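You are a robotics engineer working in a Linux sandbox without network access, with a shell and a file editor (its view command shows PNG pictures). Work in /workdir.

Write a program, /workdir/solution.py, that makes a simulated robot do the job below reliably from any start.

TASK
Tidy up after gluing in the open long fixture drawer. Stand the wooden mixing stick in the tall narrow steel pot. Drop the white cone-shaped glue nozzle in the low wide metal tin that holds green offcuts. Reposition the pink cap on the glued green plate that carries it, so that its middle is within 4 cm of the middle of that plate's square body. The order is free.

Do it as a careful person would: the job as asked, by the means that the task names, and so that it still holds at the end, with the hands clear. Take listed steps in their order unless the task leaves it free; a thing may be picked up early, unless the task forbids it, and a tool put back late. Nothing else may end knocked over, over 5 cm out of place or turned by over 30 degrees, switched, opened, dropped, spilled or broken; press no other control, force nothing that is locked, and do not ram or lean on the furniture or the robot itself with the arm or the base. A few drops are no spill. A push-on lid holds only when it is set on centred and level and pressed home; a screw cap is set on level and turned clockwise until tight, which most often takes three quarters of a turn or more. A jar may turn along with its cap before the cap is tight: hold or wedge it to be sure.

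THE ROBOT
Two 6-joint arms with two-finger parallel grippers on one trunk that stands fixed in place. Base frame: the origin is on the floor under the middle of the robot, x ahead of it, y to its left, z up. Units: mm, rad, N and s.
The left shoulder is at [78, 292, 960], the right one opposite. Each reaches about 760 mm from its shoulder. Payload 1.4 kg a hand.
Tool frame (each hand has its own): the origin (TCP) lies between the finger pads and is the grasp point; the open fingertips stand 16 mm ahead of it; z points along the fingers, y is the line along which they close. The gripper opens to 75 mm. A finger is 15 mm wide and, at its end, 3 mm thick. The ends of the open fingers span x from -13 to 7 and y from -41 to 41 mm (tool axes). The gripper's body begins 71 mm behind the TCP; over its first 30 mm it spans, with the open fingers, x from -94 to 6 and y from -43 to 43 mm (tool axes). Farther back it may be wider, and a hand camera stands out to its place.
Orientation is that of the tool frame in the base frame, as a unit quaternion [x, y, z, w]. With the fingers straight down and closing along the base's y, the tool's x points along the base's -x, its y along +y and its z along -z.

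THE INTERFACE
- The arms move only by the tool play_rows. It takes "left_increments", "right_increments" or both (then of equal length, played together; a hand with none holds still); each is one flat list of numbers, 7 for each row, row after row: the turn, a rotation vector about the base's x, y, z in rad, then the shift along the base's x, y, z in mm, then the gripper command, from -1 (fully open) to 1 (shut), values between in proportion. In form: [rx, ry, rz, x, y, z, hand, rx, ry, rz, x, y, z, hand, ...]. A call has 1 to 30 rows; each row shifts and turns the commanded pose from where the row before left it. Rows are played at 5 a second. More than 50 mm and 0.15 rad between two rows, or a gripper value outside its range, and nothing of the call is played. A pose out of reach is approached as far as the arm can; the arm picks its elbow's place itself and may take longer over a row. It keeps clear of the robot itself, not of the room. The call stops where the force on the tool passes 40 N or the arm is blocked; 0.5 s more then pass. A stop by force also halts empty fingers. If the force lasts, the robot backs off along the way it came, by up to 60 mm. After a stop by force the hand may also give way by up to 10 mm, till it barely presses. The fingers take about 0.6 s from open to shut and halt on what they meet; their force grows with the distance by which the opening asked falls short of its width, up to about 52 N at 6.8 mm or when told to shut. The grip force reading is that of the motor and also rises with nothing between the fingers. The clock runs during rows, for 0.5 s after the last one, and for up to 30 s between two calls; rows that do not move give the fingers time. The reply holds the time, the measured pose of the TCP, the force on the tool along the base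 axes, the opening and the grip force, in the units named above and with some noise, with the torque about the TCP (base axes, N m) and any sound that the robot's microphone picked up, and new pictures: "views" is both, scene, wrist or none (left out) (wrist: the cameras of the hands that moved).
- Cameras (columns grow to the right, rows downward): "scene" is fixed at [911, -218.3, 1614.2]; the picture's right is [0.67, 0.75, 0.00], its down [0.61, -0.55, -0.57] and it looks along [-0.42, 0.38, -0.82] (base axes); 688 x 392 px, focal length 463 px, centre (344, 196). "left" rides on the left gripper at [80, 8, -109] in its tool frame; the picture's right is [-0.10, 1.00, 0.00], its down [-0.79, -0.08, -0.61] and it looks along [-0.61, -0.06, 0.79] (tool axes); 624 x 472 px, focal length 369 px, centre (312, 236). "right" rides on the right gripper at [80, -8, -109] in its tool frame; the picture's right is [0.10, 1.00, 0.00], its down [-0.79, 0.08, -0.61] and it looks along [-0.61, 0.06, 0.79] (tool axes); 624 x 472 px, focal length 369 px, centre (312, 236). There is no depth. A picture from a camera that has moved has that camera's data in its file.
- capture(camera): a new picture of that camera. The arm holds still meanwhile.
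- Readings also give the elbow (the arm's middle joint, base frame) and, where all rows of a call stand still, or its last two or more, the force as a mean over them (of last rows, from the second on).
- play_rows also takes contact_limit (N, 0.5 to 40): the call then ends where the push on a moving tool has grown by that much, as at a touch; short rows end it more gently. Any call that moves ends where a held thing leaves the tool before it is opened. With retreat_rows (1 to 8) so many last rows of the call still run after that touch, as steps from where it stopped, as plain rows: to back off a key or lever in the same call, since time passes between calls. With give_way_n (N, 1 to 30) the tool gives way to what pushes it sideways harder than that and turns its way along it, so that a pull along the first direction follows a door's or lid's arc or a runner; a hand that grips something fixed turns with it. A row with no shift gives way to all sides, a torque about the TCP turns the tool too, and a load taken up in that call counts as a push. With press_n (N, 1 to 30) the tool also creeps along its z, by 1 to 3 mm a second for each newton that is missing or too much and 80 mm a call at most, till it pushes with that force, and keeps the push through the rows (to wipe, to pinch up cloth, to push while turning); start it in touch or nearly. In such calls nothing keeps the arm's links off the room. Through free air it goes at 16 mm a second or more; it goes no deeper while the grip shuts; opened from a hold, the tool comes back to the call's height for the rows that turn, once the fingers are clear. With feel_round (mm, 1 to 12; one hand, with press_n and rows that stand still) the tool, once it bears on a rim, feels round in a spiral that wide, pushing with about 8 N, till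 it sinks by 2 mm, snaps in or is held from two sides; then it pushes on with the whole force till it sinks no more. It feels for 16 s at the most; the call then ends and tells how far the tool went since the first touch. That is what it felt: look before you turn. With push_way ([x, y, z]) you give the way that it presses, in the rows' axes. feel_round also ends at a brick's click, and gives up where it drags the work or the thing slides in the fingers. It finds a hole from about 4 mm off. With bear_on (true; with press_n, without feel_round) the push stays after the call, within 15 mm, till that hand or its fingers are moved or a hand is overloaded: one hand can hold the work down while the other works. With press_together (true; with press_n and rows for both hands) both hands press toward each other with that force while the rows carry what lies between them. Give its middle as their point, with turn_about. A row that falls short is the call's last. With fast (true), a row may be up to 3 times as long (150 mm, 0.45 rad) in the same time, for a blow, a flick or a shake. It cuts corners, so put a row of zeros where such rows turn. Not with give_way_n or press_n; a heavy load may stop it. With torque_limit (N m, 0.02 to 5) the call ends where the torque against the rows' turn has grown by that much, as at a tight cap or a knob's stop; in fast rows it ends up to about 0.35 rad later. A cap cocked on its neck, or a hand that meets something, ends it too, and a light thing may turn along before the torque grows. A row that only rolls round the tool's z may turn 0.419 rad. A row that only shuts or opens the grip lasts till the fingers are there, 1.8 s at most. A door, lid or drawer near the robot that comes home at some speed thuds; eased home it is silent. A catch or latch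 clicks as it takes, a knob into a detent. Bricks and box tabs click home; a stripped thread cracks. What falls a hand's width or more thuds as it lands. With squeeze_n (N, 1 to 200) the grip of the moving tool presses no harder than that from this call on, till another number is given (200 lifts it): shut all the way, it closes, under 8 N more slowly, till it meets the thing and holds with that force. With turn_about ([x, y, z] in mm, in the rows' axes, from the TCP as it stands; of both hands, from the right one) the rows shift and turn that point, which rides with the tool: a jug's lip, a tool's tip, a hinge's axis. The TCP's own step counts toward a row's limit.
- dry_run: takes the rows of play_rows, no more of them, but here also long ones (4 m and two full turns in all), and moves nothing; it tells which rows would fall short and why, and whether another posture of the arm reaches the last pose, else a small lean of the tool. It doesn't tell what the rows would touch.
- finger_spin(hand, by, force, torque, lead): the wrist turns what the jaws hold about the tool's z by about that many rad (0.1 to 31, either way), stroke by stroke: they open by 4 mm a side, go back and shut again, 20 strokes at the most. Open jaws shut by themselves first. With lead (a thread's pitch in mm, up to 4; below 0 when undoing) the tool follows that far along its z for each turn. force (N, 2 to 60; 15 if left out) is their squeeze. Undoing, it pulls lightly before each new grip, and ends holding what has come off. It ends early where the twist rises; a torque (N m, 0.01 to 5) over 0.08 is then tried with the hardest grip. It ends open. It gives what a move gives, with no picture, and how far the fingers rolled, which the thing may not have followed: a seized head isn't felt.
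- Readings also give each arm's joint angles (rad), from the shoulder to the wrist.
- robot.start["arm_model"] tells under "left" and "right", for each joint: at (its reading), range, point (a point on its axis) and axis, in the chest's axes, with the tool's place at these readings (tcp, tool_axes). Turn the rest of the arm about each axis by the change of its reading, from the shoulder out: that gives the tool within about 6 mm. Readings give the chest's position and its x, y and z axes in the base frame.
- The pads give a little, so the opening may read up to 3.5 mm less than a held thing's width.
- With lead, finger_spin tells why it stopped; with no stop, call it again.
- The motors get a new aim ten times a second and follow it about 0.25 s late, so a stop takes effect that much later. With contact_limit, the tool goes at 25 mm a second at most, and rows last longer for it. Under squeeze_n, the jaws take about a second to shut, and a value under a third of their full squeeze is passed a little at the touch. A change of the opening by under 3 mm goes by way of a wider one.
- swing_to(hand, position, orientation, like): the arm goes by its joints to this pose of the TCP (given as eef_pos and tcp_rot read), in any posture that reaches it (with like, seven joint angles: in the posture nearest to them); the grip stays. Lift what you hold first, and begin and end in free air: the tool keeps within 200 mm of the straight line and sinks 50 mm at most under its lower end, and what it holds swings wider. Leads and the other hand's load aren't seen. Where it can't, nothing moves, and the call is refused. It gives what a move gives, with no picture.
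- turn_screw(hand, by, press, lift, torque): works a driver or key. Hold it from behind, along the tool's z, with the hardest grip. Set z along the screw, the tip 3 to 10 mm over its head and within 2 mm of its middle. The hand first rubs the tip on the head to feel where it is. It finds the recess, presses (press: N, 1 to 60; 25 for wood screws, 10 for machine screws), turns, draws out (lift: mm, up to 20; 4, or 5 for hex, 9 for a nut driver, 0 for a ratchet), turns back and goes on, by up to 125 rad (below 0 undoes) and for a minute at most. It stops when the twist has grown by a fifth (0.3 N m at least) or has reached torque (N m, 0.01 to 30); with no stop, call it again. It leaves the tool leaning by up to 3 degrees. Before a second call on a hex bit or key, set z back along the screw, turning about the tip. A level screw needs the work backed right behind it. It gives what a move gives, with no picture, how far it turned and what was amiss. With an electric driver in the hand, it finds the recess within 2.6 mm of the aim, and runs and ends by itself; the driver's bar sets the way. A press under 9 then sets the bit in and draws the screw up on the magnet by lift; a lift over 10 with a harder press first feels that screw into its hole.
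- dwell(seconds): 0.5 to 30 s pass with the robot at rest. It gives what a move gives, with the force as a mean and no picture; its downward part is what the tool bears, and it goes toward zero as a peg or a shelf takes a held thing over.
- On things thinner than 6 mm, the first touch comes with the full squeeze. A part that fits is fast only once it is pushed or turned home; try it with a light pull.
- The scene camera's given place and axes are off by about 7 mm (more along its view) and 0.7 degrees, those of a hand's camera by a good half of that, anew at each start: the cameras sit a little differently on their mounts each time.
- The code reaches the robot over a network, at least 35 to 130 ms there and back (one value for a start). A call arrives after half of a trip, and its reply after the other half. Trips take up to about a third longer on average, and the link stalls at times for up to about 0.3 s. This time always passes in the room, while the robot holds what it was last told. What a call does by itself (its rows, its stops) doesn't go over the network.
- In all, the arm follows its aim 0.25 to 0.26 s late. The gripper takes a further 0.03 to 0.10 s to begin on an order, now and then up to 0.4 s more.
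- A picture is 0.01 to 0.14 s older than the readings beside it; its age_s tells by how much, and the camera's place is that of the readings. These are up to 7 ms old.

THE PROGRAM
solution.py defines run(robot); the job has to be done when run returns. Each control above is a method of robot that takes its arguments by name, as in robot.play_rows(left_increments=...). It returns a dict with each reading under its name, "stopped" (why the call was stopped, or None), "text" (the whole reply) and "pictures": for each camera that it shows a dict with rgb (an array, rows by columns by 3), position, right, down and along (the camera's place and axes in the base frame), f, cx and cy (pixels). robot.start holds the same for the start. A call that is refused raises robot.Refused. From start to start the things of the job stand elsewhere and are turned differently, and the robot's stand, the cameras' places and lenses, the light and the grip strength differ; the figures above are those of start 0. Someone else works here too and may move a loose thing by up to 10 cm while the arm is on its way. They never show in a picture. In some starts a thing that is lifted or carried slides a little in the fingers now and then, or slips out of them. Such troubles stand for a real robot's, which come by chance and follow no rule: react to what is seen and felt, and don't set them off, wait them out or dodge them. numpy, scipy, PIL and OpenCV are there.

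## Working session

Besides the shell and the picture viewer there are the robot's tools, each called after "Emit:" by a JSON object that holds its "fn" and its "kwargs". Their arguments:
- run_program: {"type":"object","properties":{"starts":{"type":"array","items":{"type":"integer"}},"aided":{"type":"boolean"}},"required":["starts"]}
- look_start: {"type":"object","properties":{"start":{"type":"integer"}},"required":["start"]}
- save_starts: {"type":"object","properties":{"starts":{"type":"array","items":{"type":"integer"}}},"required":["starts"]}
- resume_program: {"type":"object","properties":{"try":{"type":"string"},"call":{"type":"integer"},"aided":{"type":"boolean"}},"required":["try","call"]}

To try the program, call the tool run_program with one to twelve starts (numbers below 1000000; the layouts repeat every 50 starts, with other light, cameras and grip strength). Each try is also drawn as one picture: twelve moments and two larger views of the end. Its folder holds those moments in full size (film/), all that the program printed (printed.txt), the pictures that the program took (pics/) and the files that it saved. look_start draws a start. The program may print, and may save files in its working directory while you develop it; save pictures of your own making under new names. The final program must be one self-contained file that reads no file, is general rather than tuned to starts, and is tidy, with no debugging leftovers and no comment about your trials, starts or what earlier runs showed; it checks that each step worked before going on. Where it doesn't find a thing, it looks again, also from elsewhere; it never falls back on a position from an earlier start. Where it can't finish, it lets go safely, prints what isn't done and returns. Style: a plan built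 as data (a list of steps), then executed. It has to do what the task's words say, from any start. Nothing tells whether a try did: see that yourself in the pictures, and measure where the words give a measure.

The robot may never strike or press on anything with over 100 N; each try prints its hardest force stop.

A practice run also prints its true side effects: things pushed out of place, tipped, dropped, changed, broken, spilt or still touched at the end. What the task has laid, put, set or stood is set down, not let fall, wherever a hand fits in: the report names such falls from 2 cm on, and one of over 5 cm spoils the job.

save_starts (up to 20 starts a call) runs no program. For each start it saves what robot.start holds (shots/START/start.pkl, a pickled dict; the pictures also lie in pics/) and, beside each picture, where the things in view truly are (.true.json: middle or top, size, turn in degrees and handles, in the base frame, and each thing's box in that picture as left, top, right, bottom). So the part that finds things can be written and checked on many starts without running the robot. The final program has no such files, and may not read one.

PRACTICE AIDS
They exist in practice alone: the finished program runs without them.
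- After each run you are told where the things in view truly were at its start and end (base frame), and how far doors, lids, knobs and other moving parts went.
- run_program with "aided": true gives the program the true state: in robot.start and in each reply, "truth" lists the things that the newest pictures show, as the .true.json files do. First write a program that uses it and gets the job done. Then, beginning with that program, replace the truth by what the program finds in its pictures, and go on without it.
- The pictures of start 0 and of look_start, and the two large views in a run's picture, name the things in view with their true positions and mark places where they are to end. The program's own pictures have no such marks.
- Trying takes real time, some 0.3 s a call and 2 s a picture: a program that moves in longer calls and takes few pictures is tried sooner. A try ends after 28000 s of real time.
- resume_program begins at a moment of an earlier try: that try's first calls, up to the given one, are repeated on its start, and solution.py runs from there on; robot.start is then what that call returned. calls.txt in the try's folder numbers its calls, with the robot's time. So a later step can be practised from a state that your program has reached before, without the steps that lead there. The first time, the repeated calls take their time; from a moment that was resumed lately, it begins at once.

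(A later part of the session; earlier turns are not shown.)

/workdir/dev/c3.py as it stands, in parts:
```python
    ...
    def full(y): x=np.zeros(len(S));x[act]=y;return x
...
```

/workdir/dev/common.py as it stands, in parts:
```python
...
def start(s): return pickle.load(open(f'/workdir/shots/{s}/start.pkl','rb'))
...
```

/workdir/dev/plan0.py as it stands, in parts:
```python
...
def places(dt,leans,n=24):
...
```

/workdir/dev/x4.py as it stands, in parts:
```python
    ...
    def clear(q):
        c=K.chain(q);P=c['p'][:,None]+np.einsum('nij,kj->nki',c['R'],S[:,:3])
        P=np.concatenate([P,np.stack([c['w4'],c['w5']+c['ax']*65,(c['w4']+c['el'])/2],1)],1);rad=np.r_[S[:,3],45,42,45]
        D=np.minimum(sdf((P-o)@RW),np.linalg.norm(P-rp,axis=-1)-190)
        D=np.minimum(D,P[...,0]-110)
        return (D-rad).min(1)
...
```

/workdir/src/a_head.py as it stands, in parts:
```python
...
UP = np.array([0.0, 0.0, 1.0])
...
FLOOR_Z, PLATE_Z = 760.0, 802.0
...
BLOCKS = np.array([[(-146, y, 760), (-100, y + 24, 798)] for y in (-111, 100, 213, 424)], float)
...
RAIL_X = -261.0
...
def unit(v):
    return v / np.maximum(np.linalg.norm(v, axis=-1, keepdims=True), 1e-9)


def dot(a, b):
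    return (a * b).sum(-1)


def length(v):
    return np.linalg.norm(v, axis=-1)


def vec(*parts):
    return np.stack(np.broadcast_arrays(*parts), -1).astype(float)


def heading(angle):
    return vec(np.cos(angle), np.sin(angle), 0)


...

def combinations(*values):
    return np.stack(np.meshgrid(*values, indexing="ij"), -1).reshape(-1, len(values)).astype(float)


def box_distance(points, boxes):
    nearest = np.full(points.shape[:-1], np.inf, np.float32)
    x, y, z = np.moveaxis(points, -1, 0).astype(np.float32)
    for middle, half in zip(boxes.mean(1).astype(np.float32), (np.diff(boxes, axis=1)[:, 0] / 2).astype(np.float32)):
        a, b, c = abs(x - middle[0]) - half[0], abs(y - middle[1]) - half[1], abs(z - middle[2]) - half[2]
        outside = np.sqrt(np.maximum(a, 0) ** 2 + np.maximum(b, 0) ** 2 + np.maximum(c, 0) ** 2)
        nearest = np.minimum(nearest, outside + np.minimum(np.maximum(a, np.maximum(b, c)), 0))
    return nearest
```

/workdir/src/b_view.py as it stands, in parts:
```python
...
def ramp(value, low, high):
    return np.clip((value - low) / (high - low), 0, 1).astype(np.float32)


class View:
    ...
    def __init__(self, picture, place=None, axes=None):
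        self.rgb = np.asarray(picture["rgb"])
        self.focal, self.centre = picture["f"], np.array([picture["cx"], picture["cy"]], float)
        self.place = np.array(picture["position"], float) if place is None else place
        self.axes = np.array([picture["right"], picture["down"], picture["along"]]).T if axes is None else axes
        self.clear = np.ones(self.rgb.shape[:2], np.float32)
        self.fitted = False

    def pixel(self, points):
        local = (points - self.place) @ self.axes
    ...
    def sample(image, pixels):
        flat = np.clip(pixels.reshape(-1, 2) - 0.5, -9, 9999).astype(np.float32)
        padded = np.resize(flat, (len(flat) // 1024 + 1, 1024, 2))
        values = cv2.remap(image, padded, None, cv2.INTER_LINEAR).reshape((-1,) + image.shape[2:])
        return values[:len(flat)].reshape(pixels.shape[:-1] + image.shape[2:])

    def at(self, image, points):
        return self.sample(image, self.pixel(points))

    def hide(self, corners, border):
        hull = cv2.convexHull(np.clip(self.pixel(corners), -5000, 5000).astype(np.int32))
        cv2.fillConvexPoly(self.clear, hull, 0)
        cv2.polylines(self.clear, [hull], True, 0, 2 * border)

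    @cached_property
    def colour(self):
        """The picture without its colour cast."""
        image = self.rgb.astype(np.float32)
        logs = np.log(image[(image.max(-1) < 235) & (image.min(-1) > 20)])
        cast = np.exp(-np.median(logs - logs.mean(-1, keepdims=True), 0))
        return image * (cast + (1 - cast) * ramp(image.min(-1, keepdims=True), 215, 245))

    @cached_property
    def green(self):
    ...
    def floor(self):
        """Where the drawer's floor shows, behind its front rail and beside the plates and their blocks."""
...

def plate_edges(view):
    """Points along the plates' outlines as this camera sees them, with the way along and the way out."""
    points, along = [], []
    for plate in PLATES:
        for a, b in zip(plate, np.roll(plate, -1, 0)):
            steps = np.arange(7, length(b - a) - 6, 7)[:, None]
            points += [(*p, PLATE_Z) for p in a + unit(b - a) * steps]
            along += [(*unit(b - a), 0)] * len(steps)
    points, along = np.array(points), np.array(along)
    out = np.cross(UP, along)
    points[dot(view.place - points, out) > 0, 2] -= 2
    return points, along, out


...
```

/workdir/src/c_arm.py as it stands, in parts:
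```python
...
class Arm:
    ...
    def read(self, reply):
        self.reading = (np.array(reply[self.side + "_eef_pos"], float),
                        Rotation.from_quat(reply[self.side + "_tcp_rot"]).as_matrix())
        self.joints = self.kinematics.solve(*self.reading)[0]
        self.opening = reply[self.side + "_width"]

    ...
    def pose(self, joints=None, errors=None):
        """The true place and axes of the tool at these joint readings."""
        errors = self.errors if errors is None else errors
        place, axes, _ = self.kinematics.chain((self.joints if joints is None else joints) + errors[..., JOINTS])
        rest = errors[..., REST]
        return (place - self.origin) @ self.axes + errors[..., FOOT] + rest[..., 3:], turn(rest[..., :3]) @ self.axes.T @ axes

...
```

View /workdir/start0/pics/000_scene.png

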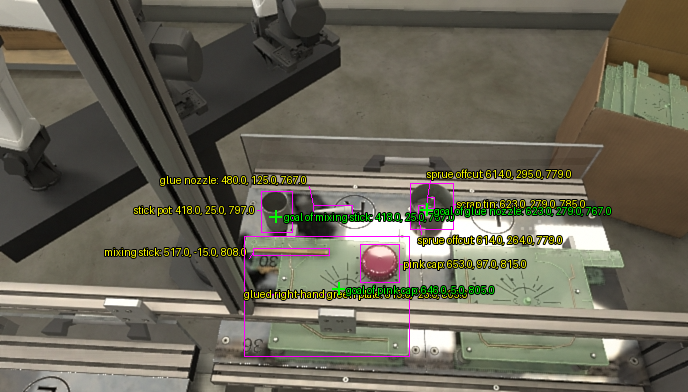

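View /workdir/start0/pics/000_left.png

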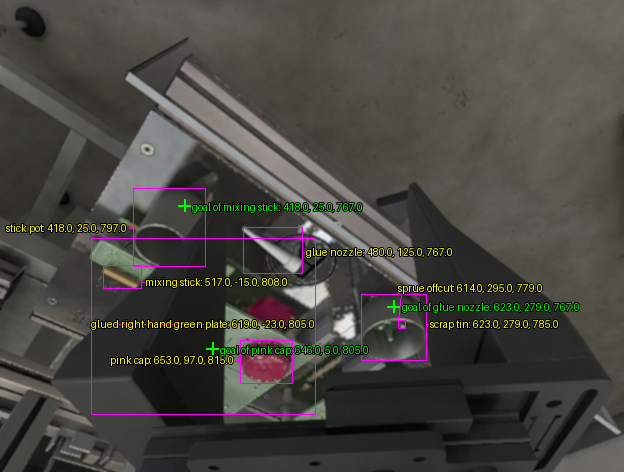

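```bash
cd /workdir; cp -r src dev/src_old; python - <<'E'
import re
p='src/b_view.py'; s=open(p).read()
a=s.index("    @cached_property\n    def floor(self):"); b=s.index("def plate_edges")
s=s[:a]+'''    def shade(self, vessels):
        """Works out how far each ray gets past the plates, their blocks and the walls of these vessels."""
        rays = (combinations(*map(np.arange, self.clear.shape))[:, ::-1] + 0.5 - self.centre) / self.focal
        rays = unit(np.c_[rays, np.ones(len(rays))] @ self.axes.T)
        depth = (PLATE_Z - self.place[2]) / np.minimum(rays[:, 2], -1e-3)
        level = self.place + rays * depth[:, None]
        depth[(ground_at(level) == FLOOR_Z) & (box_distance(level - 6 * UP, BLOCKS) > 0)] = 3000
        for vessel in vessels:
            offset, flat = (vessel.middle - self.place)[:2], dot(rays[:, :2], rays[:, :2]) + 1e-9
            nearest = rays[:, :2] @ offset / flat
            square = nearest ** 2 - (offset @ offset - vessel.radius ** 2) / flat
            for side in (-1, 1):
                hit = nearest + side * np.sqrt(np.maximum(square, 0))
                depth = np.where((square > 0) & (hit < depth) & (self.place[2] + hit * rays[:, 2] < vessel.top), hit, depth)
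        self.depth = cv2.erode(depth.reshape(self.clear.shape).astype(np.float32), np.ones((3, 3), np.uint8))

    def seen(self, pixels, distances):
        """Whether things at these pixels and distances are in sight."""
        return self.sample(self.clear, pixels) * (self.sample(self.depth, pixels) > distances - 6)


'''+s[b:]
s=s.replace('''        self.fitted = False

    def pixel''','''        self.depth = np.full_like(self.clear, 3000)
        self.fitted = False

    def pixel''')
s=s.replace('''    @cached_property
    def colour(self):''','''    def hide_balls(self, middles, radii):
        for pixel, size in zip(self.pixel(middles), radii * self.focal / length(middles - self.place)):
            cv2.circle(self.clear, np.clip(pixel, -5000, 5000).astype(int).tolist(), int(size) + 2, 0, -1)

    @cached_property
    def colour(self):''')
open(p,'w').write(s)

p='src/a_head.py'; s=open(p).read()
s=s.replace('''def combinations(''','''def frames(z, y):
    """Axes with this z, and y as near as can be to the given one."""
    z, y = np.broadcast_arrays(unit(z), y)
    y = unit(y - z * dot(y, z)[..., None])
    return np.stack([np.cross(y, z), y, z], -1)


def combinations(''')
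s=s.replace('''def box_distance(''','''def ground_at(places):
    """The height of what lies under these places in the drawer."""
    x, y = places[..., 0], places[..., 1]
    on_body = (abs(x) < 111) & ((abs(y) < 122) | (abs(y - 337) < 122))
    on_tab = (abs(x + 91.5) < 19.5) & ((abs(y + 161) < 40) | (abs(y - 498) < 40))
    return np.where(on_body | on_tab, PLATE_Z, FLOOR_Z)


def box_distance(''')
open(p,'w').write(s)
E
cat > src/d_things.py <<'E'
# ---------------------------------------------------------------- the things

def mean_seen(values, seen):
    return (values * seen).sum(-1) / (seen.sum(-1) + 1e-3)


class Thing:
    """A round thing of the job. Its pose is its middle and its axis; on the ground it has a spot (x, y, heading)."""
    name, step, headings, sure = "", 5.0, [0.0], 0.35

    def __init__(self):
        self.middle = self.axis = None
        self.stowed = False

    def lying(self, spots):
        raise NotImplementedError

    def distance(self, points):
        raise NotImplementedError

    def evidence(self, view, middle, axis, blur):
        """How well each pose matches the picture (0 to 1), and which share of it the camera sees."""
        raise NotImplementedError

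    def match(self, views, middle, axis, blur=0.0):
        """The match over all views, the nearer ones counting more, and the largest share seen."""
        total, weights, most = 0.0, 0.0, 0.0
        for view in views:
            parts = [self.evidence(view, middle[i:i + 8000], axis[i:i + 8000], blur) for i in range(0, len(middle), 8000)]
            good, seen = np.concatenate(parts, 1)
            weight = seen * np.minimum(1.2 * view.focal / length(middle - view.place), 1.5)
            total, weights, most = total + good * weight, weights + weight, np.maximum(most, seen)
        return total / (weights + 0.15) * ramp(most, 0.1, 0.7), most

    def best_of(self, views, trials, steps, pose, doubt=lambda trials: 0):
        """Climbs from the best of these trials, each marked down by its doubt. Returns the match and the pose."""
        chance, steps = np.random.default_rng(0), np.array(steps, float)
        for keep, brood in ((300, 6), (60, 15), (20, 30), (8, 50), (4, 80), (2, 120), (1, 1)):
            blur = 0.7 * steps.max(initial=0) if keep > 8 else 0.0
            scores = self.match(views, *pose(trials), blur)[0] - doubt(trials)
            trials = trials[np.argsort(-scores)[:5000]]
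            if keep > 20:
                trials = trials[np.sort(np.unique(np.round(trials / steps / 3), axis=0, return_index=True)[1])]
            trials, steps = trials[:keep], steps * 0.65
            if keep > 1:
                trials = np.r_[trials, chance.normal(np.repeat(trials, brood, 0), steps)]
        middle, axis = pose(trials)
        return scores.max(), middle[0], axis[0]

    def search(self, views):
        """The best match on the ground anywhere in the drawer."""
        spots = combinations(np.arange(RAIL_X + 4, 100, self.step), np.arange(-225, 525, self.step), self.headings)
        return self.best_of(views, spots[self.may_lie_at(spots)], [self.step, self.step, 0.03 * self.step], self.lying)

    def search_nearby(self, views):
        """The best match on the ground close to where it was."""
        steps = np.array([2.5, 2.5, 0.06])
        spots = combinations(range(-3, 4), range(-3, 4), range(-2, 3)) * steps
        return self.best_of(views, spots + [*self.middle[:2], np.arctan2(*self.axis[1::-1])], steps, self.lying)

    def may_lie_at(self, spots):
        return np.ones(len(spots), bool)


class Rod(Thing):
    """A long thing; profile gives its radius along its axis."""
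    profile, rest, slope = np.zeros((2, 2)), 0.0, 0.0

    @property
    def half(self):
        return self.profile[-1, 0]

    def lying(self, spots):
        return (vec(spots[:, 0], spots[:, 1], ground_at(spots) + self.rest),
                heading(spots[:, 2]) * np.cos(self.slope) - UP * np.sin(self.slope))

    def distance(self, points):
        along = np.clip((points - self.middle) @ self.axis, -self.half, self.half)
        return length(points - self.middle - along[..., None] * self.axis) - np.interp(along, *self.profile.T)

    def balls(self, middle, axis):
        along = np.linspace(2 - self.half, self.half - 2, 8)
        return np.c_[middle + along[:, None] * axis, np.interp(along, *self.profile.T)]

    def probes(self, view, middle, axis, blur, stations):
        """Pixels on the axis at the stations, pairs just inside and outside the sides and the two ends,
        and which of these pairs are in sight."""
        spine = middle[:, None] + stations[:, None] * axis[:, None]
        pixels, far = view.pixel(spine), length(spine - view.place)
        ends = view.pixel(middle[:, None] + np.array([[-self.half], [self.half]]) * axis[:, None])
        along, scale = unit(ends[:, 1:] - ends[:, :1]), view.focal / far
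        across, radius = along[..., ::-1] * [1, -1], np.interp(stations, *self.profile.T) * scale
        gap = np.maximum(blur * scale, 1.3)
        inner, outer = np.maximum(radius - gap, 0)[..., None] * across, (radius + gap)[..., None] * across
        bulge = self.profile[[0, -1], 1] * scale[:, [0, -1]] * abs(dot(unit(middle - view.place), axis))[:, None]
        outward, gap = along * [[-1], [1]], 1.5 * gap[:, [0, -1], None]
        ends = ends + bulge[..., None] * outward
        inside = np.concatenate([pixels - inner, pixels + inner, ends - gap * outward], 1)
        outside = np.concatenate([pixels - outer, pixels + outer, ends + gap * outward], 1)
        seen = view.seen(inside, np.c_[far, far, far[:, [0, -1]]]) * view.sample(view.clear, outside)
        return pixels, inside, outside, seen


class Stick(Rod):
    name, headings = "mixing stick", np.radians(np.arange(0, 180, 6))
    profile, rest = np.array([(-75, 4.3), (75, 4.3)]), 5.5

    def evidence(self, view, middle, axis, blur):
        stations = np.linspace(-68, 68, 6 if blur > 2.5 else 12)
        _, inside, outside, seen = self.probes(view, middle, axis, blur, stations)
        seen[:, -2:] *= len(stations) / 4
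        contrast = view.sample(view.wood, inside) - view.sample(view.wood, outside)
        return mean_seen(contrast, seen), seen.sum(-1) / (2.5 * len(stations))


class Nozzle(Rod):
    name, headings, sure = "glue nozzle", np.radians(np.arange(0, 360, 10)), 0.3
    profile, rest, slope = np.array([(-42.5, 10.5), (-30.5, 10.5), (-30, 8.5), (42.5, 1.7)]), 6.8, 0.12

    def evidence(self, view, middle, axis, blur):
        stations = np.array([-35, -20, -2, 16, 34.0] if blur > 2.5 else [-39, -33, -26, -17, -8, 1, 10, 19, 28, 37.0])
        spine, inside, outside, seen = self.probes(view, middle, axis, blur, stations)
        cone = stations > -30
        spine, spine_seen = spine[:, cone], np.minimum(*np.split(seen[:, :-2], 2, 1))[:, cone]
        seen[:, -2:] *= len(stations) / 5
        contrast = view.sample(view.light, inside) - view.sample(view.light, outside)
        outline = mean_seen(np.maximum(ramp(contrast, 0.03, 0.35), 0.5 * ramp(-contrast, 0.1, 0.35)), seen)
        white = mean_seen(view.sample(view.white, spine), spine_seen)
        uneven = mean_seen(abs(np.diff(view.sample(view.light, spine))), spine_seen[:, 1:] * spine_seen[:, :-1])
        return outline * white * (1 - 0.8 * ramp(uneven, 0.03, 0.15 + 0.05 * blur)), seen.sum(-1) / (2.4 * len(stations))


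class Round(Thing):
    """A squat thing that stands upright."""
    radius = height = 0.0

    @property
    def top(self):
        return self.middle[2] + self.height / 2

    def lying(self, spots):
        return vec(spots[:, 0], spots[:, 1], ground_at(spots) + self.height / 2), np.tile(UP, (len(spots), 1))

    def distance(self, points):
        beside, above = length((points - self.middle)[..., :2]) - self.radius, points[..., 2] - self.top
        return np.hypot(np.maximum(beside, 0), np.maximum(above, 0)) + np.minimum(np.maximum(beside, above), 0)

    @staticmethod
    def ring(axis, count):
        first = unit(np.cross(axis, [0.6, 0.8, 0.01]))[:, None]
        angles = np.linspace(0, 2 * np.pi, count, endpoint=False)[:, None]
        return first * np.cos(angles) + np.cross(axis[:, None], first) * np.sin(angles)


class Cap(Round):
    name, radius, height, step = "pink cap", 35.5, 26.0, 8.0

    def balls(self, middle, axis):
        return np.c_[middle + (self.radius - 12) * self.ring(axis[None], 8)[0], np.full(8, 14.0)]

    def evidence(self, view, middle, axis, blur):
        out, ray = self.ring(axis, 32), unit(middle - view.place)[:, None]
        side = np.sign(dot(out, ray) * -dot(axis[:, None], ray))[..., None]
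        gap = np.maximum(blur, 1.5 * length(middle - view.place) / view.focal)[:, None, None]
        edge = middle[:, None] + (11.2 * side - 2.3) * axis[:, None] + (34.1 - 1.7 * side) * out
        inside, outside = edge - gap * out, edge + gap * out
        seen = view.seen(view.pixel(inside), length(inside - view.place) - 5) * view.at(view.clear, outside)
        return mean_seen(view.at(view.pink, inside) - view.at(view.pink, outside), seen), seen.mean(-1)


class Vessel(Round):
    """An open metal vessel, known by its bright rim over a plain grey wall."""
    step = 2.5

    def may_lie_at(self, spots):
        return spots[:, 0] < -100 - self.radius

    def distance(self, points):
        return np.hypot(length((points - self.middle)[..., :2]) - self.radius + 1, np.maximum(points[..., 2] - self.top, 0)) - 1

    def evidence(self, view, middle, axis, blur):
        out = self.ring(axis, 20 if blur > 1 else 48)
        rim = middle[:, None] + UP * self.height / 2 + (self.radius - 1) * out
        on = view.pixel(rim)
        across = unit(view.pixel(rim + np.cross(UP, out)) - on)[..., ::-1] * [1, -1]
        gap = np.maximum(2.5 * view.focal / length(rim - view.place), 2.0)[..., None] * across
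        seen = view.sample(view.clear, on + gap) * view.sample(view.clear, on - gap)
        bright = view.sample(view.light, on)
        one, other = bright - view.sample(view.light, on + gap), bright - view.sample(view.light, on - gap)
        edge = np.maximum(ramp(np.minimum(one, other), 0, 0.15), 0.6 * ramp(abs(one - other), 0.08, 0.35))
        upper, lower = view.pixel(rim - 10 * UP), view.pixel(rim - 22 * UP)
        plain = 1 - ramp(abs(view.sample(view.light, upper) - view.sample(view.light, lower)), 0.15, 0.5)
        plain *= 1 - ramp(view.sample(view.tint, upper), 0.17, 0.3)
        return mean_seen(edge, seen) * mean_seen(plain, seen * view.sample(view.clear, lower)) ** 2, seen.mean(-1)


class Pot(Vessel):
    name, radius, height, sure = "steel pot", 28.0, 75.0, 0.3


class Tin(Vessel):
    name, radius, height, sure = "scrap tin", 45.0, 50.0, 0.25

    def evidence(self, view, middle, axis, blur):
        good, seen = super().evidence(view, middle, axis, blur)
        inside = view.pixel(middle[:, None] + 4 * UP + 18 * self.ring(axis, 14))
        no_offcuts = view.sample(view.clear, inside).mean(-1) * (1 - view.sample(view.near_green, inside).max(-1))
        return good * (1 - 0.7 * no_offcuts), seen


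E
grep -n "text" runs/008_start0/printed.txt | head -3; cat runs/008_start0/calls.txt | head -5; python - <<'E'
import pickle
S=pickle.load(open('/workdir/shots/0/start.pkl','rb'))
print(S.keys()); print(S['arm_model']['left']['range'])
L=pickle.load(open('/workdir/runs/008_start0/log.pkl','rb')); print(L[3]['text']); print(L[3].keys())
E
```

```text
1 2.2 s play_rows
2 8.2 s play_rows
3 11.6 s play_rows
4 16.8 s play_rows
5 22.6 s play_rows
dict_keys(['stopped', 'text', 't', 'left_eef_pos', 'left_tcp_rot', 'left_ft_force', 'left_wrist_torque', 'left_width', 'left_finger_force', 'left_joint angles', 'left_elbow', 'right_eef_pos', 'right_tcp_rot', 'right_ft_force', 'right_wrist_torque', 'right_width', 'right_finger_force', 'right_joint angles', 'right_elbow', 'chest position', 'chest axes', 'pictures', 'arm_model'])
[[-2.58309, 3.01942], [-1.53589, 2.05949], [0.0, 0.0], [0.03491, 3.05433], [-1.53589, 1.53589], [0.03491, 3.10669], [-2.05949, 2.05949]]
t: 16.8
left_eef_pos: [492.1, 73.3, 966.6]
left_tcp_rot: [-0.582, 0.747, -0.315, 0.054]
left_ft_force: [3.6, -1.6, -0.3]
left_wrist_torque: [0.02, 0.0, 0.0]
left_width: 74.9
left_finger_force: 0.2
left_joint angles: [0.309, 0.323, 0.0, 1.742, 0.469, 1.314, 1.714]
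left_elbow: [160.1, 265.6, 1208.5]
right_eef_pos: [230.7, -332.6, 1026.3]
right_tcp_rot: [0.0, 1.0, -0.002, -0.003]
right_ft_force: [2.1, 0.4, 0.5]
right_wrist_torque: [-0.09, -0.03, -0.01]
right_width: 75.2
right_finger_force: 0.0
right_joint angles: [-0.148, -0.188, 0.0, 1.812, 1.524, 1.574, -0.15]
right_elbow: [30.3, -294.3, 1220.0]
left joints allow a turn about the tool's z of: [3.84, -0.175]
chest position: [-0.0, -0.1, 960.0]
chest axes: [[1.0, 0.0, 0.0], [0.0, 1.0, 0.0], [0.0, 0.0, 1.0]]
dict_keys(['stopped', 'text', 't', 'left_eef_pos', 'left_tcp_rot', 'left_ft_force', 'left_wrist_torque', 'left_width', 'left_finger_force', 'left_joint angles', 'left_elbow', 'right_eef_pos', 'right_tcp_rot', 'right_ft_force', 'right_wrist_torque', 'right_width', 'right_finger_force', 'right_joint angles', 'right_elbow', "left joints allow a turn about the tool's z of", 'chest position', 'chest axes', 'truth', 'pictures', 'tag', 'o', 'goal'])
```

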